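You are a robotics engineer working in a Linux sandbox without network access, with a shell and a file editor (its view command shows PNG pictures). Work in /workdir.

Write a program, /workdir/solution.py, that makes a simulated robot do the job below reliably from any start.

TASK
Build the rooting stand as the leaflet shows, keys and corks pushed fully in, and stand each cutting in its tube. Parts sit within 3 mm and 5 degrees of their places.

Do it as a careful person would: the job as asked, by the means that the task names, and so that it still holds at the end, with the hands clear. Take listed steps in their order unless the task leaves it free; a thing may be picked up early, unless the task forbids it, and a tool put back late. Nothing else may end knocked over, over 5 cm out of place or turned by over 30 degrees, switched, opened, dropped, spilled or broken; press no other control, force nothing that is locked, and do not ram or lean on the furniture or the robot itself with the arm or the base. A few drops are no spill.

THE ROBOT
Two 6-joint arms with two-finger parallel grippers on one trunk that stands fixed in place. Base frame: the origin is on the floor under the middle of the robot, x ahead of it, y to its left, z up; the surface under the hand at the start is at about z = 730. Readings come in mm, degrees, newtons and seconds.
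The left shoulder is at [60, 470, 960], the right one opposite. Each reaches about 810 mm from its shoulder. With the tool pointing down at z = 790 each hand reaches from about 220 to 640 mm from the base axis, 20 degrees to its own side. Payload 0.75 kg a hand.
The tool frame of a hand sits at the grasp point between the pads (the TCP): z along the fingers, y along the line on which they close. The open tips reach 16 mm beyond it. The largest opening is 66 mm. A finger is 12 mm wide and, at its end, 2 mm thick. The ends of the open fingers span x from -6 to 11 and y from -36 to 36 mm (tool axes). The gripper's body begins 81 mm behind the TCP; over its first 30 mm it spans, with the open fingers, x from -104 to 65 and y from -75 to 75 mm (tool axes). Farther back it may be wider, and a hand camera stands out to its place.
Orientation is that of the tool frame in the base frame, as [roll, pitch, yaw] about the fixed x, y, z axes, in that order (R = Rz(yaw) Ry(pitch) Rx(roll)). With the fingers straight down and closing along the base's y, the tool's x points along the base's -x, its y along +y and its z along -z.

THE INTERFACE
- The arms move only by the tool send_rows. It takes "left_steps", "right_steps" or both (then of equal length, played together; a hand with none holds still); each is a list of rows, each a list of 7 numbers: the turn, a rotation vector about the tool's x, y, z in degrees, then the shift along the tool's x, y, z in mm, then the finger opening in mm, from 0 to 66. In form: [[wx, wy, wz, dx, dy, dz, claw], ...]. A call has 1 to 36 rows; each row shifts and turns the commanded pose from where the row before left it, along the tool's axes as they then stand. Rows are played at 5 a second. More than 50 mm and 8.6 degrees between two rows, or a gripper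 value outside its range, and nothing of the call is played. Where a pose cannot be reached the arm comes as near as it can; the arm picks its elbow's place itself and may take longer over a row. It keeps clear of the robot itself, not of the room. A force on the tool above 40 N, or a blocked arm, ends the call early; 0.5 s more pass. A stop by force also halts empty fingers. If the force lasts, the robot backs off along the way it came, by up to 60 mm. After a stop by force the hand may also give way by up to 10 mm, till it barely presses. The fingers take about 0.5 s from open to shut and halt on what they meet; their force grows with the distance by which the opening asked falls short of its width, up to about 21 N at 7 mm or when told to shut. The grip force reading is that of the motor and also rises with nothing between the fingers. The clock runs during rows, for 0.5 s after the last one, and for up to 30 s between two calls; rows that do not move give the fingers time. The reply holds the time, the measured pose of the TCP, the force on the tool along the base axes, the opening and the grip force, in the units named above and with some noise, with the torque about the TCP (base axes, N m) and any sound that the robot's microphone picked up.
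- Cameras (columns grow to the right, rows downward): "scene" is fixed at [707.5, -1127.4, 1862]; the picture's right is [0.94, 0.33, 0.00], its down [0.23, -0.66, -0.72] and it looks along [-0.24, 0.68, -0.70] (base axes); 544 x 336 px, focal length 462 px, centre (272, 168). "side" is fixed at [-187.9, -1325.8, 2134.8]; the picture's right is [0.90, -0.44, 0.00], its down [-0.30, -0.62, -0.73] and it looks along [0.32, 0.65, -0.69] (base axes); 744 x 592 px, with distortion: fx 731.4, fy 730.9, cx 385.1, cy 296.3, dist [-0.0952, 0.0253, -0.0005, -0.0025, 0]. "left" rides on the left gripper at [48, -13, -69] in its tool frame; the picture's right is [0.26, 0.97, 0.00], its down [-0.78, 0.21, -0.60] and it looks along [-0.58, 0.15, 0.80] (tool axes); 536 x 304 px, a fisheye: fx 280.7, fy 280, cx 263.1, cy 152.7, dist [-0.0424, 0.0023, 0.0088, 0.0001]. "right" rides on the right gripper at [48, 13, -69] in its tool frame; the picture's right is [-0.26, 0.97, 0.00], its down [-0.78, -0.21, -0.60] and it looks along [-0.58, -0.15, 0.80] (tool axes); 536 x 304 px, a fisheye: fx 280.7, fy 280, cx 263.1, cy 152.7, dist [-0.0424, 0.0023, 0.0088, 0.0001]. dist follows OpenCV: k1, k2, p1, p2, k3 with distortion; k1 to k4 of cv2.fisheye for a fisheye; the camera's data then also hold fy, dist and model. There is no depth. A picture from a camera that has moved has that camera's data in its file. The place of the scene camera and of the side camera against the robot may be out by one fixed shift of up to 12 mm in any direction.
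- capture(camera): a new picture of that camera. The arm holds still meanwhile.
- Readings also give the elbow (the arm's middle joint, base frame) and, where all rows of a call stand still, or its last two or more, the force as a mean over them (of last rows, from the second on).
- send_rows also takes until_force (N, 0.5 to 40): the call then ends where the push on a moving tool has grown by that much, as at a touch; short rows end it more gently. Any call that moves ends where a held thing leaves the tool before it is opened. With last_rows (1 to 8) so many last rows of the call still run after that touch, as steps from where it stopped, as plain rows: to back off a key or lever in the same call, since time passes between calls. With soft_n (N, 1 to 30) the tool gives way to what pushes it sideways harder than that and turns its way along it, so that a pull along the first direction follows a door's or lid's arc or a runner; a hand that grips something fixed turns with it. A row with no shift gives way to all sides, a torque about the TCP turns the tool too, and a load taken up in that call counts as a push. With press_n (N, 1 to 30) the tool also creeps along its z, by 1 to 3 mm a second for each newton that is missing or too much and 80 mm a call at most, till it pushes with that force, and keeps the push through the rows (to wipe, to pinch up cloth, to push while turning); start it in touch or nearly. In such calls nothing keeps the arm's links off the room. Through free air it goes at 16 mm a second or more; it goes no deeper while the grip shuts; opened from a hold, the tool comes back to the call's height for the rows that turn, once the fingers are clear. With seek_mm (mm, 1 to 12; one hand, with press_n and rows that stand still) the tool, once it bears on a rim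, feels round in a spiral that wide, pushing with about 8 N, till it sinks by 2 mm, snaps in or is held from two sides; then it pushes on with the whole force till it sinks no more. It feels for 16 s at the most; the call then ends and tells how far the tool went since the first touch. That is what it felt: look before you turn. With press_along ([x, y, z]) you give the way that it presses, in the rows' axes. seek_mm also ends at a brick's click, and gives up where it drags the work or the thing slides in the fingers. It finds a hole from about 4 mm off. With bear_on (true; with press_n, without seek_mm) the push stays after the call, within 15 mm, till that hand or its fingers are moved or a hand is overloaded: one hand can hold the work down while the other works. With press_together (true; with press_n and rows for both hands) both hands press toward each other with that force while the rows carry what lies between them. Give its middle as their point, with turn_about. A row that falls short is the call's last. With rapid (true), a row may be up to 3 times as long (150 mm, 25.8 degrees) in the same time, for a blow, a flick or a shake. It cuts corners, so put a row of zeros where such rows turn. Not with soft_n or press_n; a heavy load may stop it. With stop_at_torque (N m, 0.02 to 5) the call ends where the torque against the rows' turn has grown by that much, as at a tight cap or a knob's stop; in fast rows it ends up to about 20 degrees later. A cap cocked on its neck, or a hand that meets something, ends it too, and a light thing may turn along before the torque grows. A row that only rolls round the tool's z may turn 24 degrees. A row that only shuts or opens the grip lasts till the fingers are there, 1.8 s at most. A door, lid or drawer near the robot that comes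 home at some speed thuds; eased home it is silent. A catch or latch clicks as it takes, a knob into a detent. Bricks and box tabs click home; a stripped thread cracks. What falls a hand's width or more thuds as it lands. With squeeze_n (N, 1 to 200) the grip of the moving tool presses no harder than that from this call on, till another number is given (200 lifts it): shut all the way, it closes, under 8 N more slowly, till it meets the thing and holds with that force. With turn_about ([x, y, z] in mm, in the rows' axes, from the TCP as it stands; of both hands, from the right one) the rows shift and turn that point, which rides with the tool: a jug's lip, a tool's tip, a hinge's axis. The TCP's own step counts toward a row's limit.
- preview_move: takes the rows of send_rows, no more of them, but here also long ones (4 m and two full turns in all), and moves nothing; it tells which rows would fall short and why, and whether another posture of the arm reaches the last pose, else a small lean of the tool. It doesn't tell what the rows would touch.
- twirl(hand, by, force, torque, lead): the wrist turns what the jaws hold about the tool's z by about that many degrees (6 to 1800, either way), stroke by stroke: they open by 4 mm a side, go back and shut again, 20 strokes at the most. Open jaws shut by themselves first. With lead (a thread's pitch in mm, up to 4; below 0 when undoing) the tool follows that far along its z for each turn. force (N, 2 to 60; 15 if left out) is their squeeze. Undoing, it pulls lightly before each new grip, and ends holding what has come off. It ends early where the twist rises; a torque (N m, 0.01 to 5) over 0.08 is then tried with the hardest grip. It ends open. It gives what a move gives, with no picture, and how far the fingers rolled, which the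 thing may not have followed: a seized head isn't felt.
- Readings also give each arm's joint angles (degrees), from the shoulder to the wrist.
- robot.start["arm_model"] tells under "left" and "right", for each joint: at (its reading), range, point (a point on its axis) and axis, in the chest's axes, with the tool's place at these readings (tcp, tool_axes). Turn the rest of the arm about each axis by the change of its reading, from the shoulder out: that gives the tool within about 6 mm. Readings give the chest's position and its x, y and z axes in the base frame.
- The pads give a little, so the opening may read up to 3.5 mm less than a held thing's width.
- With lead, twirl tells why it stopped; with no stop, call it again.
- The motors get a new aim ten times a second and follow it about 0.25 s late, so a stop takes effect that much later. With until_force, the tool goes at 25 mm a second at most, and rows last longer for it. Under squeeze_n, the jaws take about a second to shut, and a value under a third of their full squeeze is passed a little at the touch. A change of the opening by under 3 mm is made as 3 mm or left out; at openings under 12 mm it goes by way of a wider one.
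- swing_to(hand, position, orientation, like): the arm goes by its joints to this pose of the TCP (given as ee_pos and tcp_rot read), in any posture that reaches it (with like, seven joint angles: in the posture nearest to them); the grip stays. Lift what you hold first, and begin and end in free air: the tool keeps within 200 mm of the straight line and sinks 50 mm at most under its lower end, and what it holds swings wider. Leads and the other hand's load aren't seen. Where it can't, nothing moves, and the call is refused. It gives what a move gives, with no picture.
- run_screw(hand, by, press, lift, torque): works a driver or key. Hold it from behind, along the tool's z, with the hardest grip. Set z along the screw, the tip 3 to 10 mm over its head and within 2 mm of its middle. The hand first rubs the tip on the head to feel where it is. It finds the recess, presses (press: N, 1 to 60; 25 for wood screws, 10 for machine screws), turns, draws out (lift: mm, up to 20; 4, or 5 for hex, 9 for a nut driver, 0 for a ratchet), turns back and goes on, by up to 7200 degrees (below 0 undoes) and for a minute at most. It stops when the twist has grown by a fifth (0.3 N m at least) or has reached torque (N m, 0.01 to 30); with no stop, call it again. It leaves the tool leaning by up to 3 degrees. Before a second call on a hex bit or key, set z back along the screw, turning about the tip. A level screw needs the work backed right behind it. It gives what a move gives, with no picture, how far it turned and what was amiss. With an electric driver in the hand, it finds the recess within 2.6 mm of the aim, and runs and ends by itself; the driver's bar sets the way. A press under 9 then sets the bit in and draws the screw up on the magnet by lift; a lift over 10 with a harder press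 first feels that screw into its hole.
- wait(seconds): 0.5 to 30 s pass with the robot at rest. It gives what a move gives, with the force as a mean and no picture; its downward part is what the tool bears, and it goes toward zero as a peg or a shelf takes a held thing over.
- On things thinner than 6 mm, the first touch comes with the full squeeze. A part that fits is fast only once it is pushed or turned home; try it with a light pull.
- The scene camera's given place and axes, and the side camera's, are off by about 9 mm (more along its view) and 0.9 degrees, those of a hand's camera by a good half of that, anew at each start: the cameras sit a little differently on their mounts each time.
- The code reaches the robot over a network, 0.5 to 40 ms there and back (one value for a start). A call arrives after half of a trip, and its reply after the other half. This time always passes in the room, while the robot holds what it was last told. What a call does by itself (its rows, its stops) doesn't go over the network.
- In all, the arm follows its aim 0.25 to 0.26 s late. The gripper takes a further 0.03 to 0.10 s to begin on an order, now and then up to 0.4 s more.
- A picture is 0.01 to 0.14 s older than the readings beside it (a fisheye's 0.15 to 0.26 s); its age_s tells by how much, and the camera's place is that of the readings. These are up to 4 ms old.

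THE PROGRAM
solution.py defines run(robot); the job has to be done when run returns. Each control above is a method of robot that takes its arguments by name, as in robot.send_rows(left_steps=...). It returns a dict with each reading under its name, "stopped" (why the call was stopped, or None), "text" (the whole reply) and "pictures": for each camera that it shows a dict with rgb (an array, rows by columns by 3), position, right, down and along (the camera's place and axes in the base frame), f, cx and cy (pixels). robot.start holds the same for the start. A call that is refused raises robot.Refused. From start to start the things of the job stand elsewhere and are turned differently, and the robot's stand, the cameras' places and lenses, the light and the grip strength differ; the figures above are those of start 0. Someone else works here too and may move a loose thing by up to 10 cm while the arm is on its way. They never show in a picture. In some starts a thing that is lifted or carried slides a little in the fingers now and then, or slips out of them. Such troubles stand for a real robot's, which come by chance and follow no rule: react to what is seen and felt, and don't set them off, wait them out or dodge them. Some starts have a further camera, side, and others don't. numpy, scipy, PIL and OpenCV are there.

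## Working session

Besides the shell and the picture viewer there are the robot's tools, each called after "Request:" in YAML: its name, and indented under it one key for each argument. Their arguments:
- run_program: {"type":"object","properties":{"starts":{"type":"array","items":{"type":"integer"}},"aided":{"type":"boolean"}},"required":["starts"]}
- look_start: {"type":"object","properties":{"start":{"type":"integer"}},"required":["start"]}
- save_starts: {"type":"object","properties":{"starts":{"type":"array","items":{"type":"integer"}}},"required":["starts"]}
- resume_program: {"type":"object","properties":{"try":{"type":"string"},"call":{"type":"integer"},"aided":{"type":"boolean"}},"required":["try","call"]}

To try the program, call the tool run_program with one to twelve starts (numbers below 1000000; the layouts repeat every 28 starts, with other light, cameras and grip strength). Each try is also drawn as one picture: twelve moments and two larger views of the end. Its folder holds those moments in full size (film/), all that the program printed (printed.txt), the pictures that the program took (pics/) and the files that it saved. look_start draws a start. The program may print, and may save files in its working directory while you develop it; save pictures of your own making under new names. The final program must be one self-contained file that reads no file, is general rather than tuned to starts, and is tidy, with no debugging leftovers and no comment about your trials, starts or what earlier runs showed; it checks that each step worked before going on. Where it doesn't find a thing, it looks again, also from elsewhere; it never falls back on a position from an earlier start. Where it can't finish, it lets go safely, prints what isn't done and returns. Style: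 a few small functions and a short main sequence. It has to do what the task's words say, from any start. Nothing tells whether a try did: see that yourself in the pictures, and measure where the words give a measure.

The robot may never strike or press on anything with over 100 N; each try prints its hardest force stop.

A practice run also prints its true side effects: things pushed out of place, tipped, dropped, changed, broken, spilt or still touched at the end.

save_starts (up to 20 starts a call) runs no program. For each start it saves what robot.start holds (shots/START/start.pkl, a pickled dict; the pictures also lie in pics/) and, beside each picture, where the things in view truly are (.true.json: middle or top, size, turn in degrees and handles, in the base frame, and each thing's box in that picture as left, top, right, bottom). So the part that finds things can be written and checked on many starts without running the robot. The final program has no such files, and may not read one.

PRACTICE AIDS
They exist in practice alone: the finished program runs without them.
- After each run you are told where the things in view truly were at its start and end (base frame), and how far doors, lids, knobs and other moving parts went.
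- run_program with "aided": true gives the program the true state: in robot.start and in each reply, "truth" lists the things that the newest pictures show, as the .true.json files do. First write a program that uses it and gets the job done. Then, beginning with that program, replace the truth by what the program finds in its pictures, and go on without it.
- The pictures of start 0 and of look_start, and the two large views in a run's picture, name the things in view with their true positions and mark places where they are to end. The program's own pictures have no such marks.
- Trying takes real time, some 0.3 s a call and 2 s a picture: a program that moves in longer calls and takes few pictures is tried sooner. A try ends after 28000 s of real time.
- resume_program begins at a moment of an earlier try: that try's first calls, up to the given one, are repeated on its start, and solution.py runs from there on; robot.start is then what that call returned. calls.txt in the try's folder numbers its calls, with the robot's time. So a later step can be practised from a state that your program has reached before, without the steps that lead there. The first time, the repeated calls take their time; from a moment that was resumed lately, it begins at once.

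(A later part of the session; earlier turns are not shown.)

```bash
cd /workdir; cat src/f_plan.py
```

```text
# ---------------------------------------------------------------- planning

UP = np.array([0, 0, 1.])
PAD = shift(4.5, 0, 8)
BODY = ([(0, y, -97, 18) for y in (-62, -31, 0, 31, 62)] + [(48, y, -85, 21) for y in (-12, 12)]
        + [(-40, 0, -110, 28), (-70, 0, -112, 28), (-94, 0, -118, 28), (0, 0, -128, 26), (0, 0, -165, 35), (0, 0, -200, 33)])
DETOURS = np.radians([(0, -back, bend, 0, 0, 0) for back, bend in ((0, 0), (5, 0), (10, 0), (18, 0), (30, 0), (20, 25), (40, 40))])
MOUNTS = [piece + [60, y, 0] for piece in (box(-112, 112, -93, 93, 0, 158), turned((0, 78), (250, 78))[::4]) for y in (-470, 470)]
PLATFORM = Part(Kind("robot", "", Solid([box(-100, 182, -600, 600, -50, 114), *MOUNTS], step=50)), shift(z=TABLE))

Grasp = namedtuple("Grasp", "tool width opening rank")
Move = namedtuple("Move", "comfort arm grasp width opening start end")


def finger_spheres():
    """Rows of (x, y, z, radius) that fill one shut finger."""
    rows = []
    for z in (12, 8, 3, -3, -10, -19, -30, -44, -60, -76):
        x0, x1, y0, y1 = (np.interp(z, (-56, -31, 13), v) for v in ((-27, -16, -.5), (29, 18, 9.6), (3.4, 3.4, -.6), (27, 20.5, .2)))
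        r = (y1 - y0) / 2
        rows += [(x, y0 + r, z, r) for x in np.linspace(x0 + r, x1 - r, 3)]
    return np.array(rows)


HAND = np.r_[finger_spheres(), finger_spheres() * [1, -1, 1, 1], BODY]
HAND_OPENS = np.outer(np.sign(HAND[:, 1]) * (HAND[:, 2] > -80), [0, .5, 0])


def clearance(centres, radii, obstacles):
    """How far each set of spheres keeps from the table and the obstacles, up to 30 mm. What gives may be brushed."""
    radii = np.broadcast_to(radii, centres.shape[:-1]).ravel()
    points = centres.reshape(-1, 3).T.copy()
    gaps = np.minimum(points[2] - TABLE, 30 + radii)
    low, high = (points - gaps).min(1, initial=np.inf), (points + gaps).max(1, initial=-np.inf)
    for part in obstacles:
        bulk, M = part.kind.bulk, part.pose
        corners = apply(M, bulk.corners)
        if (corners.max(0) > low).all() and (corners.min(0) < high).all():
            local = M[:3, :3].T @ (points - M[:3, 3:])
            near = np.flatnonzero(np.maximum(bulk.low[:, None] - local, local - bulk.high[:, None]).max(0) < gaps)
            for some in np.split(near, range(1000, len(near), 1000)):
                gap = bulk.distance(local[:, some].T, True) - radii[some]
                if part.give:
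                    gap = np.maximum(gap, (gap + np.interp(local[2, some], (60, 130), (0, part.give))) / 4)
                gaps[some] = np.minimum(gaps[some], gap + radii[some])
    return (gaps - radii).reshape(centres.shape[:-1])


def hand_room(side, poses, openings, obstacles):
    """The clearance of the hand and the forearm in each pose; the thin fingertips may come closer than the rest."""
    hand = apply(poses, HAND[:, :3] + np.multiply.outer(openings, HAND_OPENS))
    forearm = apply(tool_pose(side, joints_for(side, poses), 3), np.outer(np.arange(60, 300, 40), UP))
    gaps = clearance(np.concatenate([hand, forearm], 1), np.r_[HAND[:, 3], [34] * 6], obstacles)
    leeway = np.r_[np.interp(HAND[:, 2], (-80, -20, 12), (-6, 0, 4)), [-6] * 6]
    return np.maximum(gaps + leeway, np.minimum(gaps, gaps / 4)).min(-1)


def part_room(kind, poses, obstacles):
    points = np.concatenate(kind.bulk.frames)
    return clearance(apply(poses, points[::1 + len(points) // 60]), 0, obstacles).min(-1)


def joint_room(side, poses):
    """How many degrees the joints keep from their limits."""
    joints = joints_for(side, poses)
    return np.minimum(joints - JOINT_LOW, JOINT_HIGH - joints).min(-1) / DEG


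def retreats(poses):
    """Two ways to draw the open fingers off what they pinch: straight back, or as steeply up as they allow."""
    steep = poses.copy()
    steep[..., :3, 3] += 35 * unit(UP - poses[..., :3, 1] * poses[..., 2:3, 1])
    return np.array([poses @ shift(z=-35), steep])


def comfort(side, poses, openings, ways, obstacles, pinched=()):
    """How well the hand can work at each pose, also when shifted by each way and when drawn back (0 if it can't)."""
    def room_at(stations, wanted):
        room = 30. * (wanted > 0)
        for among, leniency in ((pinched, 1.4), (obstacles, 1)):
            fit = np.flatnonzero(room > 0)
            for some in np.split(fit, range(400, len(fit), 400)):
                room[some] = np.minimum(room[some], leniency * hand_room(side, stations[some], openings[some], among))
        return room

    stations = np.array([poses, poses @ shift(z=-35), *(shift(*way) @ poses for way in ways)])
    joints = joints_for(side, stations)
    ease = joint_room(side, stations).min(0) * (np.ptp(joints, axis=0).max(-1) < 60 * DEG) * (poses[:, 2, 2] < .1)
    room = room_at(poses, ease)
    back, steep = retreats(poses)
    behind = room_at(back, room)
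    room = np.minimum(room, np.maximum(behind, room_at(steep, room * (behind < 4))))
    lean, camera_up = np.arccos(np.clip(-poses[:, 2, 2], -1, 1)), poses[:, 2, 0]
    steadiness = np.interp(joints[0, :, 2] / DEG, (20, 65), (.5, 1))
    return (np.clip(ease / 10, 0, 1) ** .5 * np.clip(room / 10, 0, 1) * np.exp(-lean ** 2 / 2) * steadiness
            * np.interp(camera_up, (-1, -.2), (.3, 1)))


def grasps(kind):
    """Rows of: the tool's pose in a part's frame, the part's width there, the opening before, and a rank."""
    leans = (spin(1, np.arange(36) * 10 * DEG)[:, None] @ circle(2)).reshape(-1, 4, 4) @ inv(PAD)
    leans = leans @ shift(z=-2.5 * (kind is KEY))
    return [Grasp(shift(*point) @ turn(z=angle * DEG) @ lean, width, min(width + gap, 66), .8 if i else 1)
            for i, (point, angle, width) in enumerate(PINCHES[kind]) for gap in (10, 20) for lean in leans]


def reachings(arms, part, obstacles, ways=(45 * UP,), choice=None):
    """For each arm, each grasp's comfort at the best of the part's like turns, and the part's pose so turned.

    Grasps like those that have missed the part count for less.
    """
    tools, _, openings, ranks = map(np.array, zip(*choice or grasps(part.kind)))
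    places, found = part.pose @ part.kind.symmetries, {}
    poses = (places[:, None] @ tools).reshape(-1, 4, 4)
    novelty = np.prod([np.clip(4 * (2 - abs(poses[:, :3, 1] @ M[:3, 1]) - poses[:, :3, 2] @ M[:3, 2]), .1, 1) for M in part.misses], 0)
    for arm in arms:
        values = comfort(arm.side, poses, np.tile(openings, len(places)), ways, obstacles, [Part(part.kind, part.pose)])
        values = (values * novelty).reshape(len(places), -1)
        found[arm] = values.max(0) * ranks, places[values.argmax(0)]
    return found


def odd_grasps(arms, part, obstacles):
    """The best of many grasps that lie at random between the usual ones, for a round part in a tight place."""
    heights, width, rated = [point[2] for point, _, _ in PINCHES[part.kind]], PINCHES[part.kind][0][2], []
    for _ in range(8):
        choice = [Grasp(shift(z=z) @ turn(z=a) @ turn(y=b) @ inv(PAD), width, width + 10, 1)
                  for z, a, b in RANDOM.uniform((min(heights), 0, 0), (max(heights), 7, 7), (800, 3))]
        found = reachings(arms, part, obstacles, choice=choice)
        rated += zip(np.max([values for values, _ in found.values()], 0), choice)
    return [grasp for _, grasp in sorted(rated, key=lambda r: -r[0])[:40]]


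def usable(choice, found):
    """Leaves out the grasps that no arm can use, but for the first."""
    keep = np.r_[0, np.flatnonzero(sum(values for values, _ in found.values()))]
    return [choice[i] for i in keep], {arm: [column[keep] for column in found[arm]] for arm in found}


def best_move(choice, taking, putting):
    """The arm and the grasp that are most comfortable both for taking a part and for putting it down."""
    moves = []
    for arm in taking:
        (first, starts), (second, ends) = taking[arm], putting[arm]
        i = (first * second).argmax()
        moves.append(Move(first[i] * second[i], arm, *choice[i][:3], starts[i], ends[i]))
    return max(moves, key=lambda move: move.comfort)


def free_spots(kind, parts, edge):
    """Poses in which such a part could be let go on the table, on a mat or in a rack, each with how it then rests."""
    def level_at(points):
        return abs(clearance(points + 12 * UP, 0, parts) - 12).max(-1) < 1.5

    grid = np.array(list(itertools.product(np.arange(edge + 45, 600, 15), np.arange(-300, 400, 15), (TABLE, TABLE + 8))))
    grid = grid[level_at(grid[:, None] + turned((0, 0), (0, 30))[::2])]
    roominess = np.minimum(clearance(grid[:, None] + turned((30, 25), (60, 45))[::4], 0, parts).mean(1), 29)
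    places, spots = [], []
    for *focus, leeway in ((430, 20, 30), (350, 250, 30), (350, -200, 30), (400, 150, 30), (400, -100, 8), (330, -60, 8),
                           (450, -60, 8), (470, 100, 15)):
        merit = roominess - norm(grid[:, :2] - focus, axis=1) / leeway - 100 * sum(norm(grid - p, axis=1) < 55 for p in places)
        places += list(grid[np.argsort(-merit)[:1]])
    for place, tilt in itertools.product(places, SET_DOWN.get(kind, [])):
        M = turn(*np.radians(tilt))
        for heading in turn(z=RANDOM.uniform(0, 1)) @ circle(12 if kind is TUBE else 8):
            turns = heading @ M, heading @ min(kind.rests, key=lambda rest: norm(rest - M))
            spot = [shift(*place - [*apply(T, kind.middle)[:2], apply(T, kind.solid.corners)[:, 2].min()]) @ T for T in turns]
            outline = (apply(spot[1], kind.solid.corners) - place) * [1, 1, 0]
            if level_at(place + outline + 6 * unit(outline)):
                spots.append(spot)
    for mat, hole in itertools.product([p for p in parts if p.kind is RIGHT_MAT], RACK_HOLES.get(kind, [])):
        if part_room(kind, mat.pose[None] @ shift(*hole) @ shift(z=38), parts) > 2:
            spots += [(M, M) for M in mat.pose @ shift(*hole) @ circle(12)[:1 if kind is TUBE else 6]]
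    return spots


def stopover(arms, part, putting, spots, obstacles):
    """The best move to one of these spots, counting in how well the part can go on from there, or be turned there."""
    kind, best = part.kind, Move(0, *[None] * 6)
    choice = grasps(kind) + (odd_grasps(arms, part, obstacles) if kind in (TUBE, CORK) else [])
    first, taking = usable(choice, reachings(arms, part, obstacles, choice=choice))
    second, putting = usable(grasps(kind), putting)
    for spot, settled in spots:
        move = best_move(first, taking, reachings(arms, Part(kind, spot), obstacles, choice=first))
        if move.comfort > best.comfort:
            onward = best_move(second, reachings(arms, Part(kind, settled), obstacles, choice=second), putting)
            elbow = max(joints_for(arm.side, shift(*apply(settled, kind.middle)) @ turn(x=np.pi))[2] for arm in arms)
            prospect = onward.comfort + np.interp(elbow / DEG, (20, 70), (.002, .03))
            merit = move.comfort * prospect * (1 if norm(rotvec(inv(spot) @ settled)) < 10 * DEG else .5)
            best = max(best, move._replace(comfort=merit), key=lambda m: m.comfort)
    return best


def drag(arms, stations, obstacles):
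    """The arm and the grasp that are most comfortable for drawing the base through these poses."""
    choice = [grasp._replace(tool=end @ grasp.tool) for end in BASE.symmetries for grasp in grasps(BASE)]
    tools, _, openings, ranks = map(np.array, zip(*choice))
    moves = []
    for arm in arms:
        values = np.min([comfort(arm.side, M @ tools, openings, [], obstacles, [Part(BASE, M)]) for M in stations], 0)
        values *= ranks * (abs(np.diff(joints_for(arm.side, stations[:, None] @ tools), axis=0)).max((0, 2)) < 60 * DEG)
        moves.append(Move(values.max(), arm, *choice[values.argmax()][:3], stations[0], stations[-1]))
    return max(moves, key=lambda move: move.comfort)


def room_with_load(arm, joints, parts):
    """The clearance of the arm and of what it holds, in each of these postures."""
    poses, obstacles = tool_pose(arm.side, joints), [p for p in parts if p.holder is not arm] + arm.partner.body
    rooms = [part_room(p.kind, poses @ inv(arm.pose) @ p.pose, obstacles) for p in parts if p.holder is arm]
    return np.min([hand_room(arm.side, poses, np.full(len(poses), arm.width), obstacles), *rooms], 0)


def route(arm, joints, parts):
    """Joint angles that lead to the given ones, by such detours as are needed to keep clear, or None."""
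    ends, best = np.array([arm.joints, joints]), (-np.inf,)
    usual = sorted(np.array(list(itertools.product(DETOURS, repeat=2))), key=lambda pair: abs(pair).sum())
    for i in range(len(usual) + 150):
        detours = usual[i] if i < len(usual) else best[1] + RANDOM.normal(size=(2, 6)) * np.eye(2)[i % 2, :, None] * 7 * DEG
        vias = np.clip(ends + detours, np.minimum(ends, JOINT_LOW), np.maximum(ends, JOINT_HIGH))
        corners = [ends[0], *vias[np.any(detours, axis=1)], ends[1]]
        path = np.r_[ends[:1], sweep(arm.side, corners, 12)]
        room, places = room_with_load(arm, path, parts), tool_pose(arm.side, path)[:, :3, 3]
        slopes = [room[k] + .2 * norm(places - places[k], axis=1) - 2 for k in (0, -1)]
        spare, floor = (room - np.minimum(np.minimum(*slopes), 18)).min(), min(room[0], 2) - 3
        best = max(best, (spare + 3 * min(room.min() - floor, 0), detours, corners, room.min() > floor), key=lambda b: b[0])
        if best[0] > -3 * (i >= len(usual)) or room[-1] < floor:
            break
    return sweep(arm.side, best[2]) if best[3] else None


def sightline(place, eyes, blockers):
    """How clear the line from each eye to the place is (0 to 1)."""
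    lines = place + (eyes - place)[:, None] * np.linspace(.15, .85, 13)[:, None]
    return np.clip(clearance(lines, 0, blockers).min(1), 0, 8) / 8


def viewpoints(arm, place, beside, distance, count, parts, steep=.85):
    """Joint angles from which the arm's camera sees the place and a point beside it from well apart."""
    leans = spin(1, np.radians([180, 165, 150, 135, 120, 105]))
    turns = shift(*place) @ (circle(16)[:, None, None] @ leans[:, None] @ circle(12)).reshape(-1, 4, 4)
    joints = np.zeros((0, 6))
    for farther in (1, 1.25, 1.5, 1.8):
        if len(joints) < 25:
            poses = turns @ shift(*-apply(arm.mount[0], farther * distance * unit(np.array([0, -.3, 1]))))
            more = joints_for(arm.side, poses[joint_room(arm.side, poses) > 4])
            joints = np.r_[joints, more[room_with_load(arm, more, parts) > 18]]
    cameras = tool_pose(arm.side, joints) @ arm.mount[0]
    eyes, (_, down, ahead) = cameras[:, :3, 3], apply(inv(cameras), [beside])[:, 0].T
    merit = (sightline(place, eyes, [p for p in parts if not p.covers(place)] + arm.partner.body)
             + .7 * sightline(beside, eyes, arm.partner.body) * (abs(down) < .45 * ahead) + RANDOM.uniform(0, .15, len(eyes)))
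    chosen, directions = [arm.joints], unit(eyes - place)
    apart = 1 - 2 * abs(directions[:, 2] - steep)
    for _ in range(min(count, len(joints))):
        i = (merit + apart - .12 * norm(joints - chosen[-1], axis=1)).argmax()
        apart = np.minimum(apart, 1.3 * norm(np.cross(directions, directions[i]), axis=1))
        chosen.append(joints[i])
    return chosen[1:]
```

```bash
cd /workdir; cat runs/022_start120/printed.txt | head -40; cat w/pm.py; ls runs/022_start120/pics | grep png | wc -l; ls runs/022_start120/film; wc -l runs/022_start120/calls.txt; head -5 runs/022_start120/calls.txt | cut -c1-300
```

```text
Trouble: the key won't go in.
Trouble: the key isn't in its place.
Trouble: the key isn't in its place.
Trouble: the key isn't in its place.
Trouble: the key isn't to be seen.
Trouble: no key is to be found.
Not done: key, tube, tube, tube, cork, cork, cork, green cutting, purple cutting, red cutting, the last check of the keys.
import sys,glob,cv2,numpy as np
# pm.py run from to cols scale [side]: montage of the program's raw pictures
run,a,b,cols,sc=sys.argv[1],int(sys.argv[2]),int(sys.argv[3]),int(sys.argv[4]),float(sys.argv[5])
fs=[f for f in sorted(glob.glob(f'/workdir/runs/{run}/pics/*.png'),key=lambda f:int(f.split('/')[-1].split('_')[0])) if a<=int(f.split('/')[-1].split('_')[0])<=b and (len(sys.argv)<7 or sys.argv[6] in f)]
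ims=[cv2.putText(cv2.resize((255*(cv2.imread(f)/255)**.7).astype(np.uint8),None,fx=sc,fy=sc,interpolation=cv2.INTER_AREA),f.split('/')[-1][:-4],(4,14),0,.45,(0,255,255)) for f in fs]
ims+=[0*ims[0]]*(-len(ims)%cols)
cv2.imwrite('/workdir/w/a.png',np.vstack([np.hstack(ims[i:i+cols]) for i in range(0,len(ims),cols)])); print(len(fs))
293
00_0s.png
01_42s.png
02_120s.png
03_181s.png
04_269s.png
05_418s.png
06_573s.png
07_875s.png
08_1026s.png
09_1197s.png
10_1497s.png
11_1692s.png
869 runs/022_start120/calls.txt
1 3.4 s send_rows
2 10.5 s send_rows
3 10.5 s capture
4 12.7 s send_rows
5 12.7 s capture
```

```bash
cd /workdir; cat w/x_dev.py; cat w/rng.sh w/sm.py w/k3.py
```

```text
import sys,pickle,time,os,io,json,traceback; sys.path.insert(0,'/workdir/w'); import rec
np.set_printoptions(precision=1,suppress=True,linewidth=200)
CFG=json.load(open('/workdir/w/cfg.json'))
KINDS={k.name:k for k in(BASE,WIDE_RAIL,NARROW_RAIL,UPRIGHT,KEY,TUBE,CORK,*CUTTINGS,LEFT_MAT,RIGHT_MAT,TRAY,LEAFLET,GAP,CLUTTER,PLATFORM.kind,HAND_BULK,FOREARM)}
CLASSES={c.__name__:c for c in(Job,Arm,Part,Slack,Step,Move,View)}
LOG=None; T0=time.process_time()
def log(*a):
    if LOG: print(f'[{ROBOT.n}]',*a,file=LOG,flush=True)
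class Saver(pickle.Pickler):
    def persistent_id(s,o):
        if isinstance(o,Kind): return 'k'+o.name
        if isinstance(o,rec.Rec): return 'robot'
        if isinstance(o,type) and o.__name__ in CLASSES: return 'c'+o.__name__
    def reducer_override(s,o):
        if type(o) in(Job,Arm,Part,Slack): return object.__new__,(type(o),),o.__dict__
        if type(o) is View: return object.__new__,(View,),dict(o.__dict__,shades={},rgb=o.rgb.astype(np.float16))
        return NotImplemented
def restore(path,robot):
    class L(pickle.Unpickler):
        def persistent_load(s,i): return robot if i=='robot' else KINDS[i[1:]] if i[0]=='k' else CLASSES[i[1:]]
    return L(open(path,'rb')).load()
def dpose(A,B): D=inv(B)@A; return np.r_[A[:3,3]-B[:3,3],B[:3,:3]@rotvec(D)/DEG]
def brief(M): return f"({M[0,3]:.0f},{M[1,3]:.0f},{M[2,3]-TABLE:.0f})t{np.arccos(np.clip(M[2,2],-1,1))/DEG:.0f}h{np.arctan2(M[1,0],M[0,0])/DEG:.0f}"
def wrap(owner,name,after):
    f=getattr(owner,name) if not isinstance(owner,dict) else owner[name]
    def g(*a,**k):
        r=f(*a,**k); after(r,*a,**k); return r
    owner.__setitem__(name,g) if isinstance(owner,dict) else setattr(owner,name,g)
def said():
    t=ROBOT.last['text']; return ' '.join(l[:160] for l in t.split('\n') if any(w in l.lower() for w in('heard','stopped','reach','click','felt','seek','press')))
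def rel(job,p):
    M=inv(job.base.pose)@p.pose; return f"{M[:3,3]} z{M[:2,2]/DEG} h{np.arctan2(M[1,0],M[0,0])/DEG:.1f}"
def true_rel(p=None):
    T=ROBOT.last.get('truth') or []; b=[t for t in T if t['name']=='stand base']
    if not b: return ''
    B=shift(*b[0]['centre'])@turn(z=b[0]['yaw']*DEG)@shift(z=-10); out='TRUE '
    for t in T:
        c=apply(inv(B),t['centre'])
        if t is not b[0] and (p is None or t['name'].split()[-1] in(p.kind.name.split()[-1],'collar'*(p.kind is CORK)) and norm(np.array(t['centre'])-p.middle)<30+60*(p.kind in CUTTINGS)) and abs(c[0])<150 and abs(c[1])<30: out+=f"{t['name'][-4:]}{c.round()}t{t['tilt']} "
    return out
def true_abs(p):
    T=[t for t in ROBOT.last.get('truth') or [] if t['name'].split()[-1] in(p.kind.name.split()[-1],'collar'*(p.kind is CORK))]
    if not T: return ''
    t=min(T,key=lambda t:norm(t['centre']-p.middle)); return f"TRUE d{(p.middle-t['centre']).round()}t{t.get('tilt')}"
def dump(name,job,views):
    for i,v in enumerate(views):
        im=cv2.resize((255*(np.clip(v.rgb[...,::-1],0,255)/255)**.7).astype(np.uint8),None,fx=2,fy=2,interpolation=cv2.INTER_CUBIC)
        for p in job.parts:
            if p.kind in PINCHES and norm(p.middle-v.eye)<330:
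                for u in (v.project(apply(p.pose_in(v),seen_edges(v,p,job.parts)[0]))+.5)*2-.5: cv2.circle(im,(int(round(u[0])),int(round(u[1]))),1,(255,255,0) if not isinstance(p.holder,Arm) else(0,0,255),-1)
        cv2.imwrite(f'd{ROBOT.n:04d}_{name}{i}.jpg',im)
wrap(Arm,'line',lambda r,a,t,*x,**k: log('  line',dpose(a.pose,t),'F',a.force,'' if r else 'STOP',said()))
wrap(Arm,'grip',lambda r,a,o,*f: log('  grip',o,a.width,said()))
wrap(Job,'travel',lambda r,j,a,q: log('  go' if r else 'NOWAY',a.side,(q/DEG).round(),'err',dpose(a.pose,tool_pose(a.side,q))[:3],said()))
wrap(globals(),'search',lambda r,k,*a,**kw: log('search',k.name,[f'{brief(p.pose)} {p.score:.2f}/{p.likeness:.2f}' for p in r]))
wrap(Job,'locate',lambda r,j,p: (log('located',p.kind.name,brief(p.pose),true_abs(p)),CFG.get('dump') and dump('loc',j,r)))
wrap(Job,'set_aside',lambda r,j,p,*a: log('aside',p.kind.name,brief(p.pose),true_abs(p)))
wrap(Job,'aside',lambda m,j,p,*a: log('plan',f'{m.comfort:.4f}',m.comfort and (m.arm.side,brief(m.end))))
wrap(Job,'take',lambda r,j,p,m,*a: log('took',p.kind.name,f'm{p.match:.2f} comfort {m.comfort:.2f} w{m.width} lean {np.arccos(-m.arm.pose[2,2])/DEG:.0f} {m.arm.side}',brief(p.pose)))
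def _sight(vs,j,p,an,n):
    log('sight',rel(j,p),f'm{p.match:.2f} hand',(inv(p.holder.pose)@p.pose)[:3,3],'base',brief(an.pose),f'{an.match:.2f}',true_rel(p))
    if CFG.get('dump'): dump('sight',j,vs)
wrap(Job,'sight',_sight)
def _check(r,j,p,*a):
    log('checked',f'{r:.1f}',rel(j,p),f'm{p.match:.2f} base {j.base.match:.2f}',true_rel(p))
    if CFG.get('dump'): dump('check',j,LAST[-2:])
import collections; LAST=[]; wrap(Arm,'look',lambda r,a: (LAST.append(r),LAST.__delitem__(slice(0,-4)))); wrap(Job,'check',_check)
wrap(Arm,'send',lambda r,a,aims,**k: ('press_n' in k or k.get('squeeze_n',200)<200 or 'heard' in ROBOT.last) and log('  pushed' if k else '  heard',brief(a.pose),a.force,a.width,said()))
_ren=Arm.renew_aim
def renew(a):
    if not a.aim_known: M=a.pose; _ren(a); log('  renew',a.aim_known,dpose(a.pose,M),said())
Arm.renew_aim=renew
wrap(Job,'look_all_over',lambda r,j,k: log('allover',k.name,[brief(p.pose) for p in r]))
wrap(Job,'track_anchor',lambda r,j,an,v: an.match<.64 and log('  weak anchor',f'{an.match:.2f}',brief(an.pose)))
wrap(globals(),'shows',lambda r,p,*a: r or log('  notshown',p.kind.name,f'{p.match:.2f}',true_rel(p)))
OVER=[]; ME=os.getcwd().split('start')[-1]; _cl=closed_look; BLIND=[]
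def closed_look(e,v): return 0 if BLIND==[1] else _cl(e,v)
def _mouth(r,j,t,v):
    if ME in CFG.get('flip',[]) and not BLIND and abs(t.pose[2,2])<.15: BLIND.append(1); t.put(t.pose@END_FOR_END); t.right_way=.35; log('FLIPPED')
    log('mouth',f'{t.right_way:.2f}',brief(t.pose))
wrap(Job,'find_mouth',_mouth)
wrap(Job,'work_over',lambda r,j,s,h,o: (log('over',s.kind.name,true_rel()[-200:]*(s.kind is TUBE)),s.kind is TUBE and BLIND and BLIND.append(1)))
wrap(Job,'squeeze_key',lambda r,j,s,o: log('squeezed',r.side,(inv(j.base.pose)@r.pose)[:3,2],true_rel()[:0]))
_feel=Job.feel_hold; STAGE=[0,0]
def feel(j):
    if ROBOT.n>CFG.get('cap',1500) and not OVER: OVER.append(1); raise RuntimeError('too many calls')
    if j.held():
        STAGE[1]+=1
        if STAGE in CFG.get('drop',{}).get(os.getcwd().split('start')[-1],[]):
            p=j.held()[0]; log('DROP',p.kind.name,brief(p.pose),rel(j,p)); a=p.holder; a.grip(min(p.width+14,66)); a.send([a.aim]*3); p.width=2*a.width+1
    _feel(j)
Job.feel_hold=feel
_init=Failed.__init__
Failed.__init__=lambda s,m: (_init(s,m),log('FAIL',m))[0]
def run(robot):
    global LOG,ROBOT
    ROBOT=robot=rec.Rec(robot); LOG=open('log.txt','w')
    if CFG.get('resume'):
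        robot.n,first,job=restore('/workdir/runs/'+CFG['resume'],robot)
    else: first,job=0,Job(robot)
    for a in job.arms: a.aim_known=not CFG.get('renew')
    fits=lambda steps:[lambda s=s: job.attempt(job.fit,s) for s in steps]+[job.go_over_keys]
    stages=[lambda:job.attempt(job.survey),lambda:job.attempt(job.move_base)]+fits(FRAME_STEPS+KEY_STEPS)+fits(TUBE_STEPS+CORK_STEPS)+fits(CUTTING_STEPS)
    try:
        for i in range(first,min(CFG.get('stop',99),len(stages))):
            pickle.dump([(p.kind.name,p.pose) for p in job.parts],open(f'parts{i}.pkl','wb')); log('==== stage',i,f'cpu {time.process_time()-T0:.0f}'); STAGE[:]=i,0; stages[i]()
            Saver(open(f'ck{i+1}.pkl','wb')).dump((robot.n,i+1,job)); log('ck',i+1)
    except BaseException: log(traceback.format_exc()); print(traceback.format_exc()[-100:])
    for a in job.arms:
        with suppress(Failed): job.park(a)
    log('end',true_rel())
#!/bin/bash
# rng.sh run from to [grep -v pattern]: compact log between call numbers
f=$(ls -d /workdir/runs/$1 | sort | head -1)/log.txt
awk -F'[][]' -v a=$2 -v b=$3 '$2+0>=a && $2+0<=b' $f | grep -Ev "${4:-NEVER}" | sed 's/  */ /g;s/\[ /[/g;s/ \]/]/g;s/\b0\.\([0-9]\)/.\1/g;s/\. / /g;s/\.\]/]/g;s/^\[\([0-9]*\)\]/\1/' | cut -c1-${W:-190}
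# sm.py run : per-stage summary
import sys,glob,re
for d in sorted(glob.glob(f'/workdir/runs/{sys.argv[1]}*')):
    out=''; 
    for l in open(d+'/log.txt'):
        m=re.match(r'\[(\d+)\] +(\S+)(.*)',l)
        if not m:
            if 'Error' in l or 'Failed:' in l: out+=' !'+l.strip()[:70]
            continue
        n,w,r=m.groups()
        if w=='====': out+=f" |{r.split()[1]}@{n} "
        elif w in('took','sight','aside','located','pushed','checked'): out+={'took':'T','sight':'s','aside':'A','located':'L','pushed':'P','checked':'c'}[w]
        elif w=='FAIL': out+=f'!{r.strip()[:45]}!'
        elif 'STOP' in r: out+='#'
    print(d.split('_start')[1],out,f'end@{n}')
import re,glob,sys
for d in sorted(glob.glob(f'/workdir/runs/{sys.argv[1]}_*')):
    o=d.split('start')[-1]+':'; L=open(d+'/log.txt').read().split('\n'); out=None; P=[]; dz=0; sq=False
    for l in L:
        if m:=re.search(r'checked (\S+)',l):
            if sq: o+=f' {out:.0f}[{",".join(P)};dz{dz}]{float(m[1]):.1f}'
            out=float(m[1]); P=[]; sq=False
        elif m:=re.search(r'pushed \S+ \[.*?\] (\S+)',l): P.append(f'{float(m[1]):.0f}')
        elif (m:=re.search(r'line \[(.*?)\]',l)) and not P: dz=m[1].split()[2]
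        elif 'squeezed' in l: sq=True
    print(o.replace('[28,28,28','[').replace('[29,28,28','['))
```

```bash
cd /workdir; ls runs/022_start120/pics | grep png | sort -n | tr '\n' ' ' | sed 's/\.png//g;s/_left/L/g;s/_right/R/g' ; echo; ls runs/022_start120; awk 'NR>300' runs/022_start120/calls.txt | grep -v "send_rows$" | grep -v capture | head -30
```

```text
000L 000R 000_scene 000_side 004L 006L 008L 011L 013L 016L 018L 021L 023L 026L 028L 031L 036R 038R 040R 043R 045R 048R 050R 053R 055R 058R 060R 063R 067L 070L 072L 076L 079L 087R 090R 091L 102R 103L 109R 111R 115R 120L 122L 136R 138R 140R 145L 147L 149L 153L 155L 164R 166R 167L 179R 180L 190R 192R 193L 205R 206L 210R 211L 216L 218L 220L 224L 227L 233R 235R 236L 247R 248L 252R 253L 258L 260L 262L 265L 267L 275R 278R 279L 304R 305L 317R 319R 320L 324R 325L 330L 332L 334L 337L 339L 345R 348R 349L 364R 365L 369R 370L 375L 377L 379L 382L 384L 391R 393R 394L 406R 407L 416R 417L 421R 435L 436R 440L 442L 444L 447L 450L 458R 460R 461L 467R 468L 474L 476L 478L 483L 485L 492R 495R 496L 509R 510L 525R 527R 528L 540R 541L 551R 553R 554L 565R 566L 576R 578R 579L 586R 589R 590L 600R 601L 607L 609L 611L 614L 616L 626R 629R 630L 645R 646L 654R 655L 661L 663L 665L 667L 669L 671L 674R 676R 678R 680R 682R 685R 687R 689R 691R 694L 696L 698L 700L 702L 704L 706L 708L 711L 713L 715L 717L 720R 722R 724R 726R 728R 730R 732R 734R 736R 738R 740R 742R 745R 747R 749R 751R 753R 755R 757R 759R 761R 763R 765R 767R 769R 771R 773R 775R 778R 780R 783L 785L 787L 789L 791L 793L 795L 797L 799L 801L 803L 805L 808R 810R 812R 814R 817R 819R 821R 823R 825R 827R 829R 831R 833R 835R 837R 839R 841R 843R 846R 848R 850R 852R 854R 856R 860L 862L 864L 866L 868L 870L 872L 874L 876L 880L 882L 884L 886L 888L 890L 892L 894L 896L 898L 900L 902L 905R 907R 909R 911R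 913R 915R 917R 919R 921R 923R 925R 927R 
calls.txt
film
film.png
pics
printed.txt
solution.py
```

```bash
cd /workdir; python3 w/pm.py 022_start120 490 602 4 0.72
```

```text
23
```

View /workdir/w/a.png

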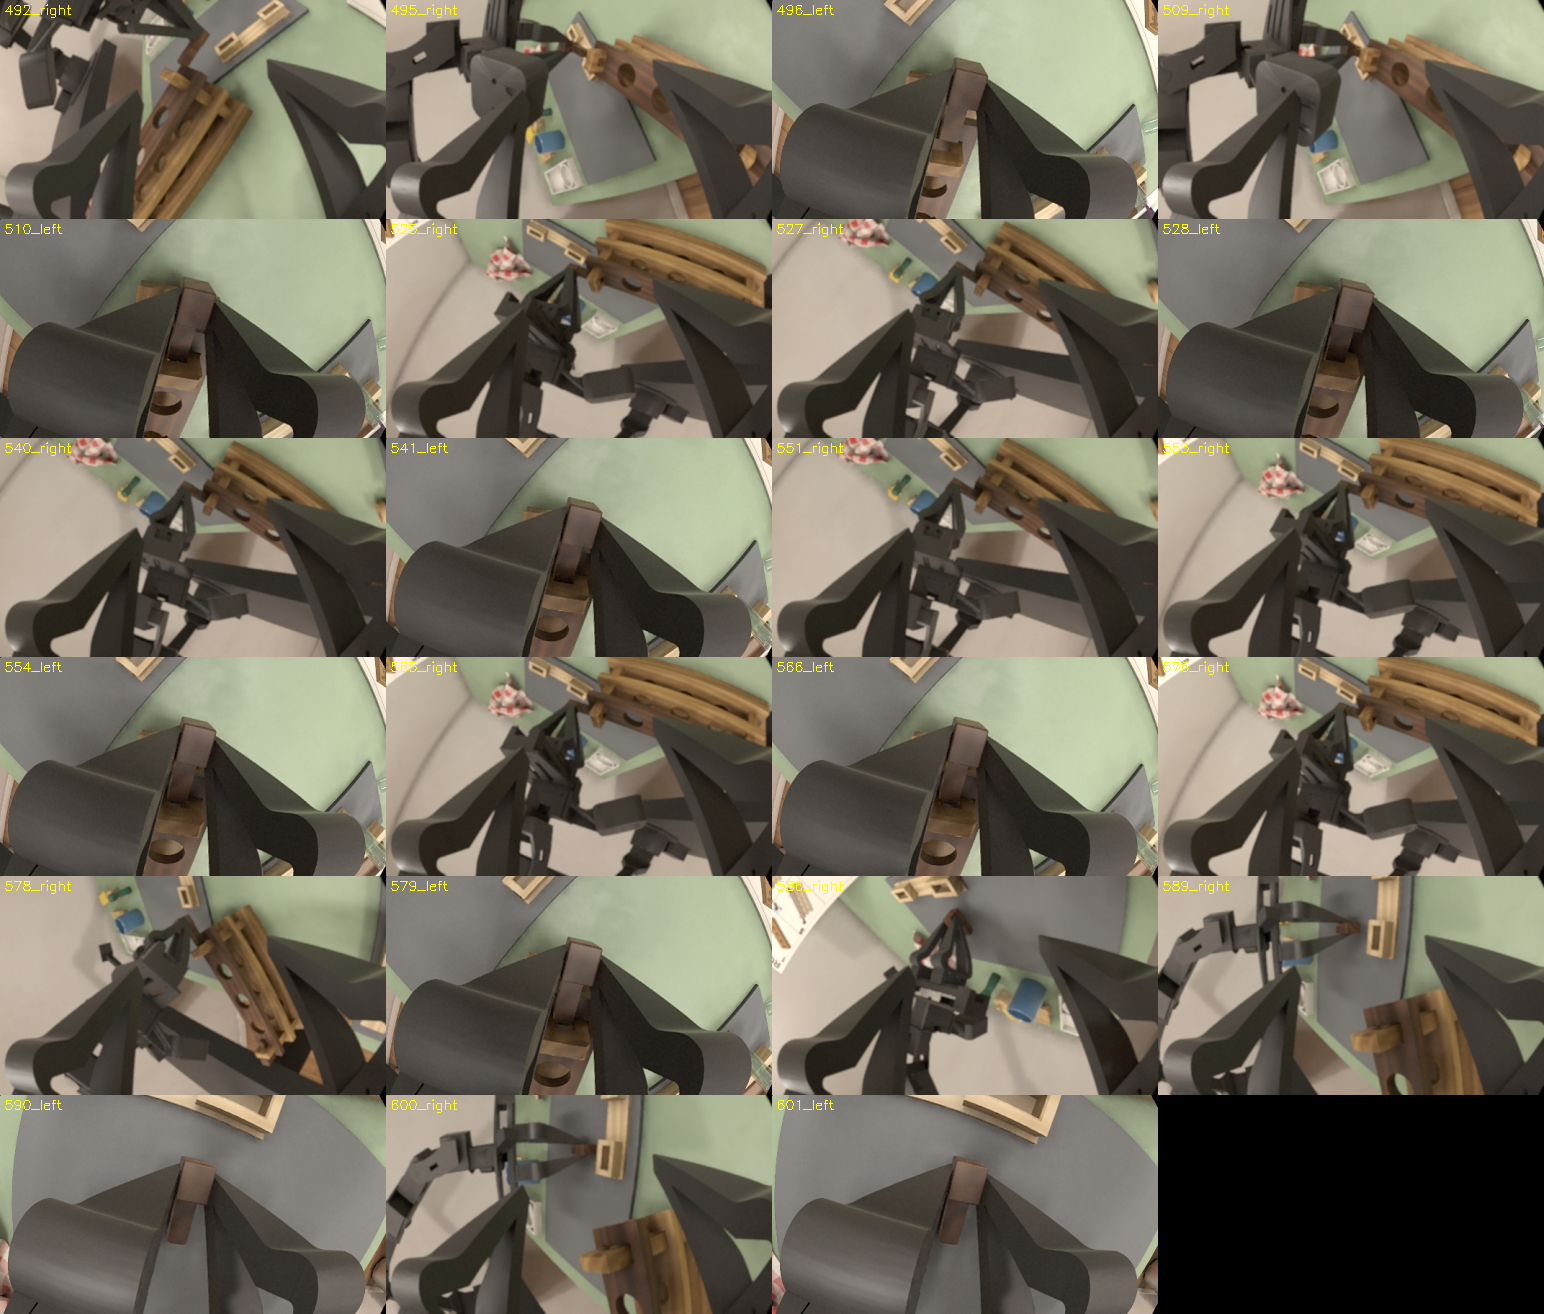

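```bash
cd /workdir; cat > w/cr.py <<'E'
import sys,glob,cv2,numpy as np
# cr.py run cols zoom  name:x:y:r ...
run,cols,out=sys.argv[1],int(sys.argv[2]),int(sys.argv[3]); ims=[]
for a in sys.argv[4:]:
    n,x,y,r=a.split(':'); x,y,r=int(x),int(y),int(r)
    f=glob.glob(f'/workdir/runs/{run}/pics/{int(n):03d}_*.png')[0]
    im=cv2.copyMakeBorder(cv2.imread(f),200,200,200,200,0)[y-r+200:y+r+200,x-r+200:x+r+200]
    im=cv2.resize((255*(im/255)**.65).astype(np.uint8),(out,out),interpolation=cv2.INTER_CUBIC)
    ims.append(cv2.putText(im,n,(4,14),0,.5,(0,255,255)))
ims+=[0*ims[0]]*(-len(ims)%cols)
cv2.imwrite('/workdir/w/a.png',np.vstack([np.hstack(ims[i:i+cols]) for i in range(0,len(ims),cols)]))
E
python3 w/cr.py 022_start120 4 380 495:275:75:50 509:275:75:50 525:275:85:50 527:280:80:50 540:275:80:50 551:275:80:50 553:275:80:50 565:275:85:50 496:262:170:90 510:262:170:90 541:262:170:90 566:262:170:90
```

```text
(no output)
```

View /workdir/w/a.png

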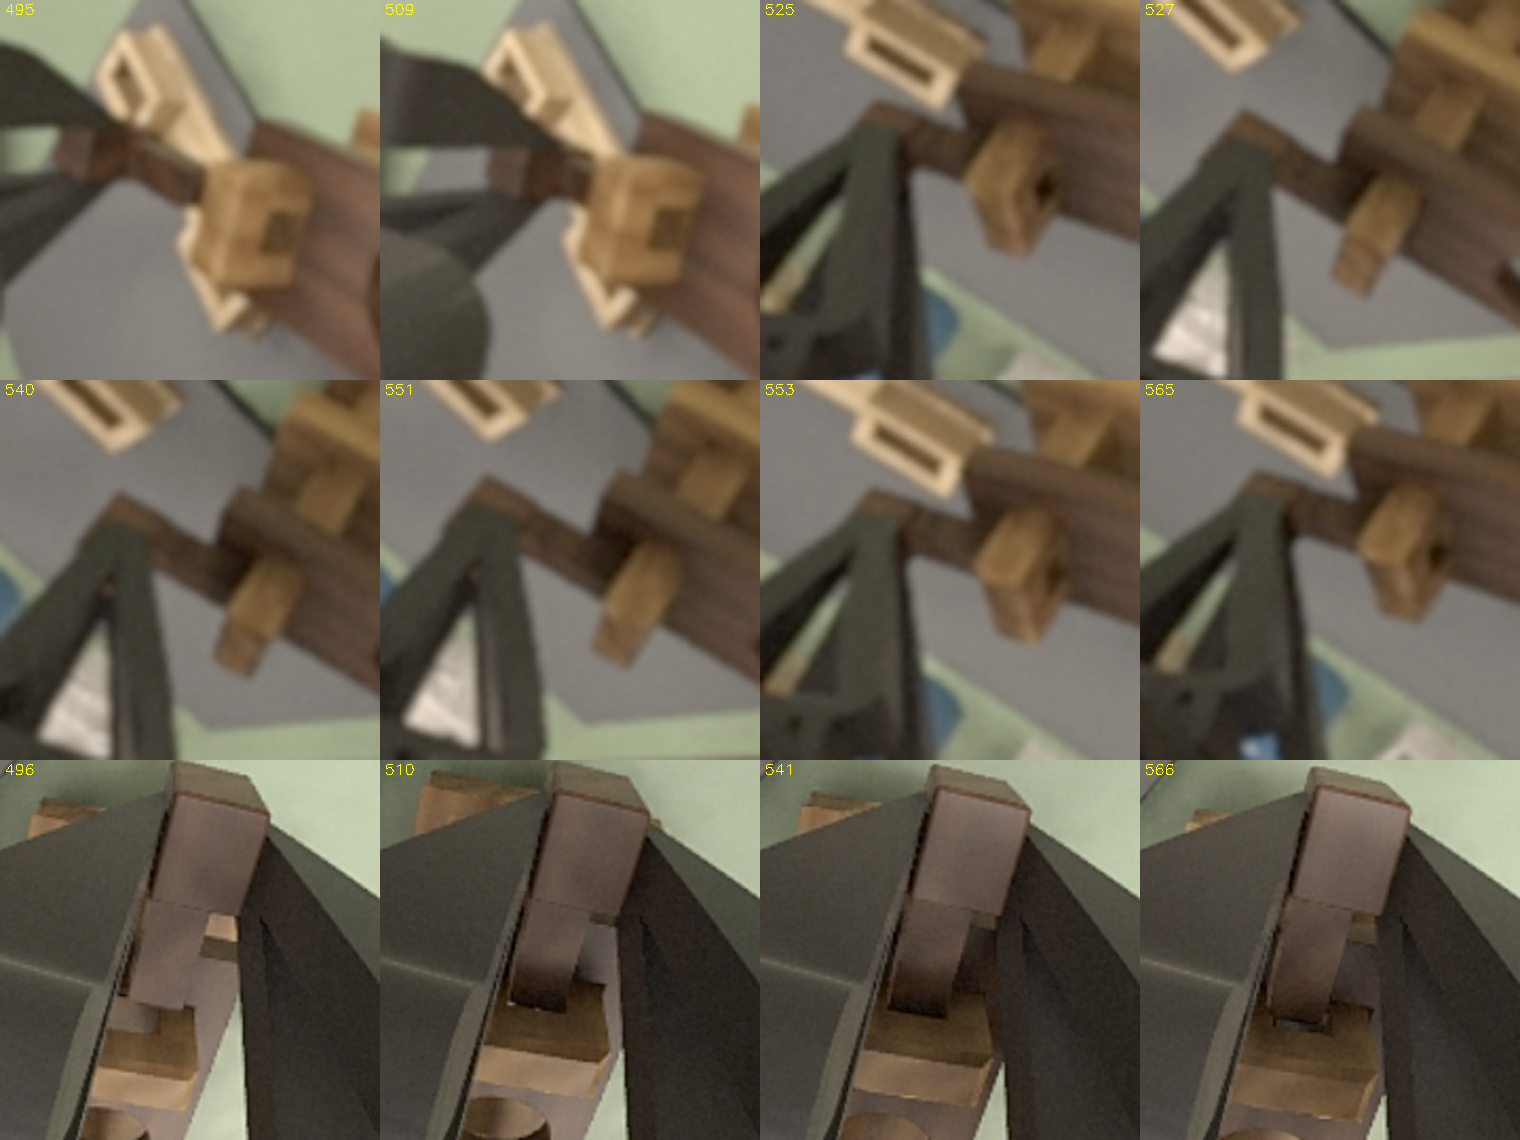

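```bash
cd /workdir; python3 w/pm.py 022_start120 626 680 4 0.72
```

```text
17
```

View /workdir/w/a.png

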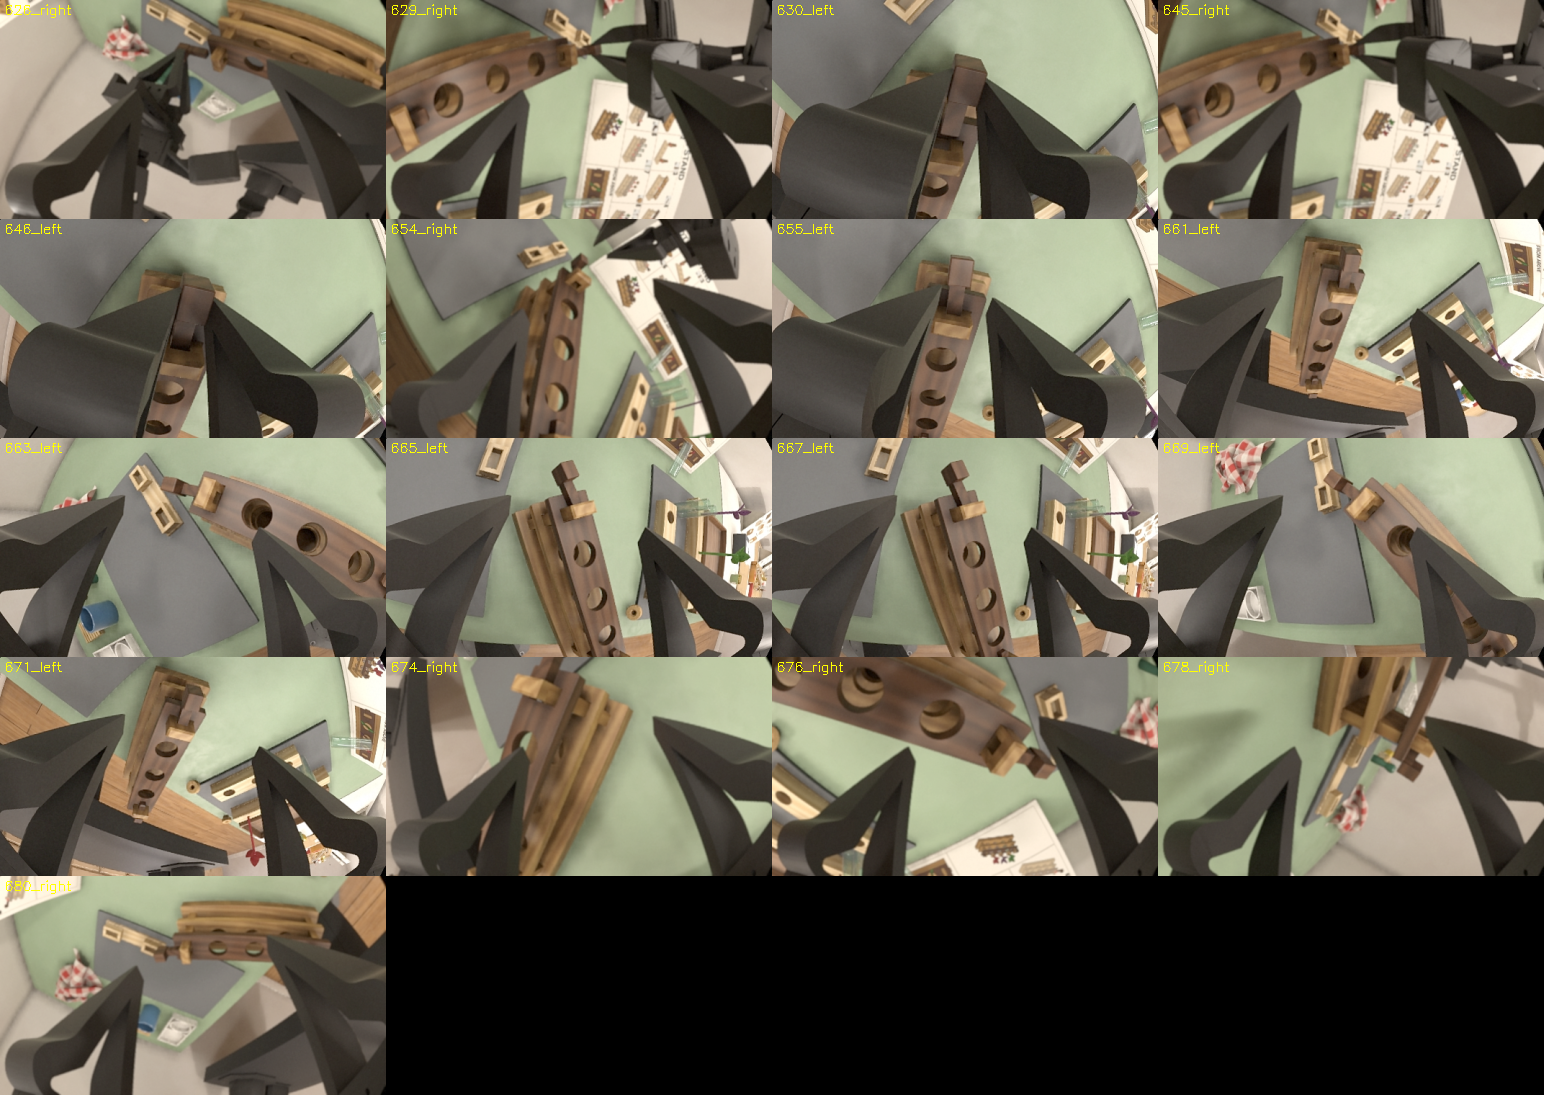

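```bash
cd /workdir; python3 w/cr.py 022_start120 4 380 646:262:170:90 655:262:110:70 661:265:85:55 663:275:75:55 665:255:80:55 671:262:95:55 676:345:135:75 678:350:130:75
```

```text
(no output)
```

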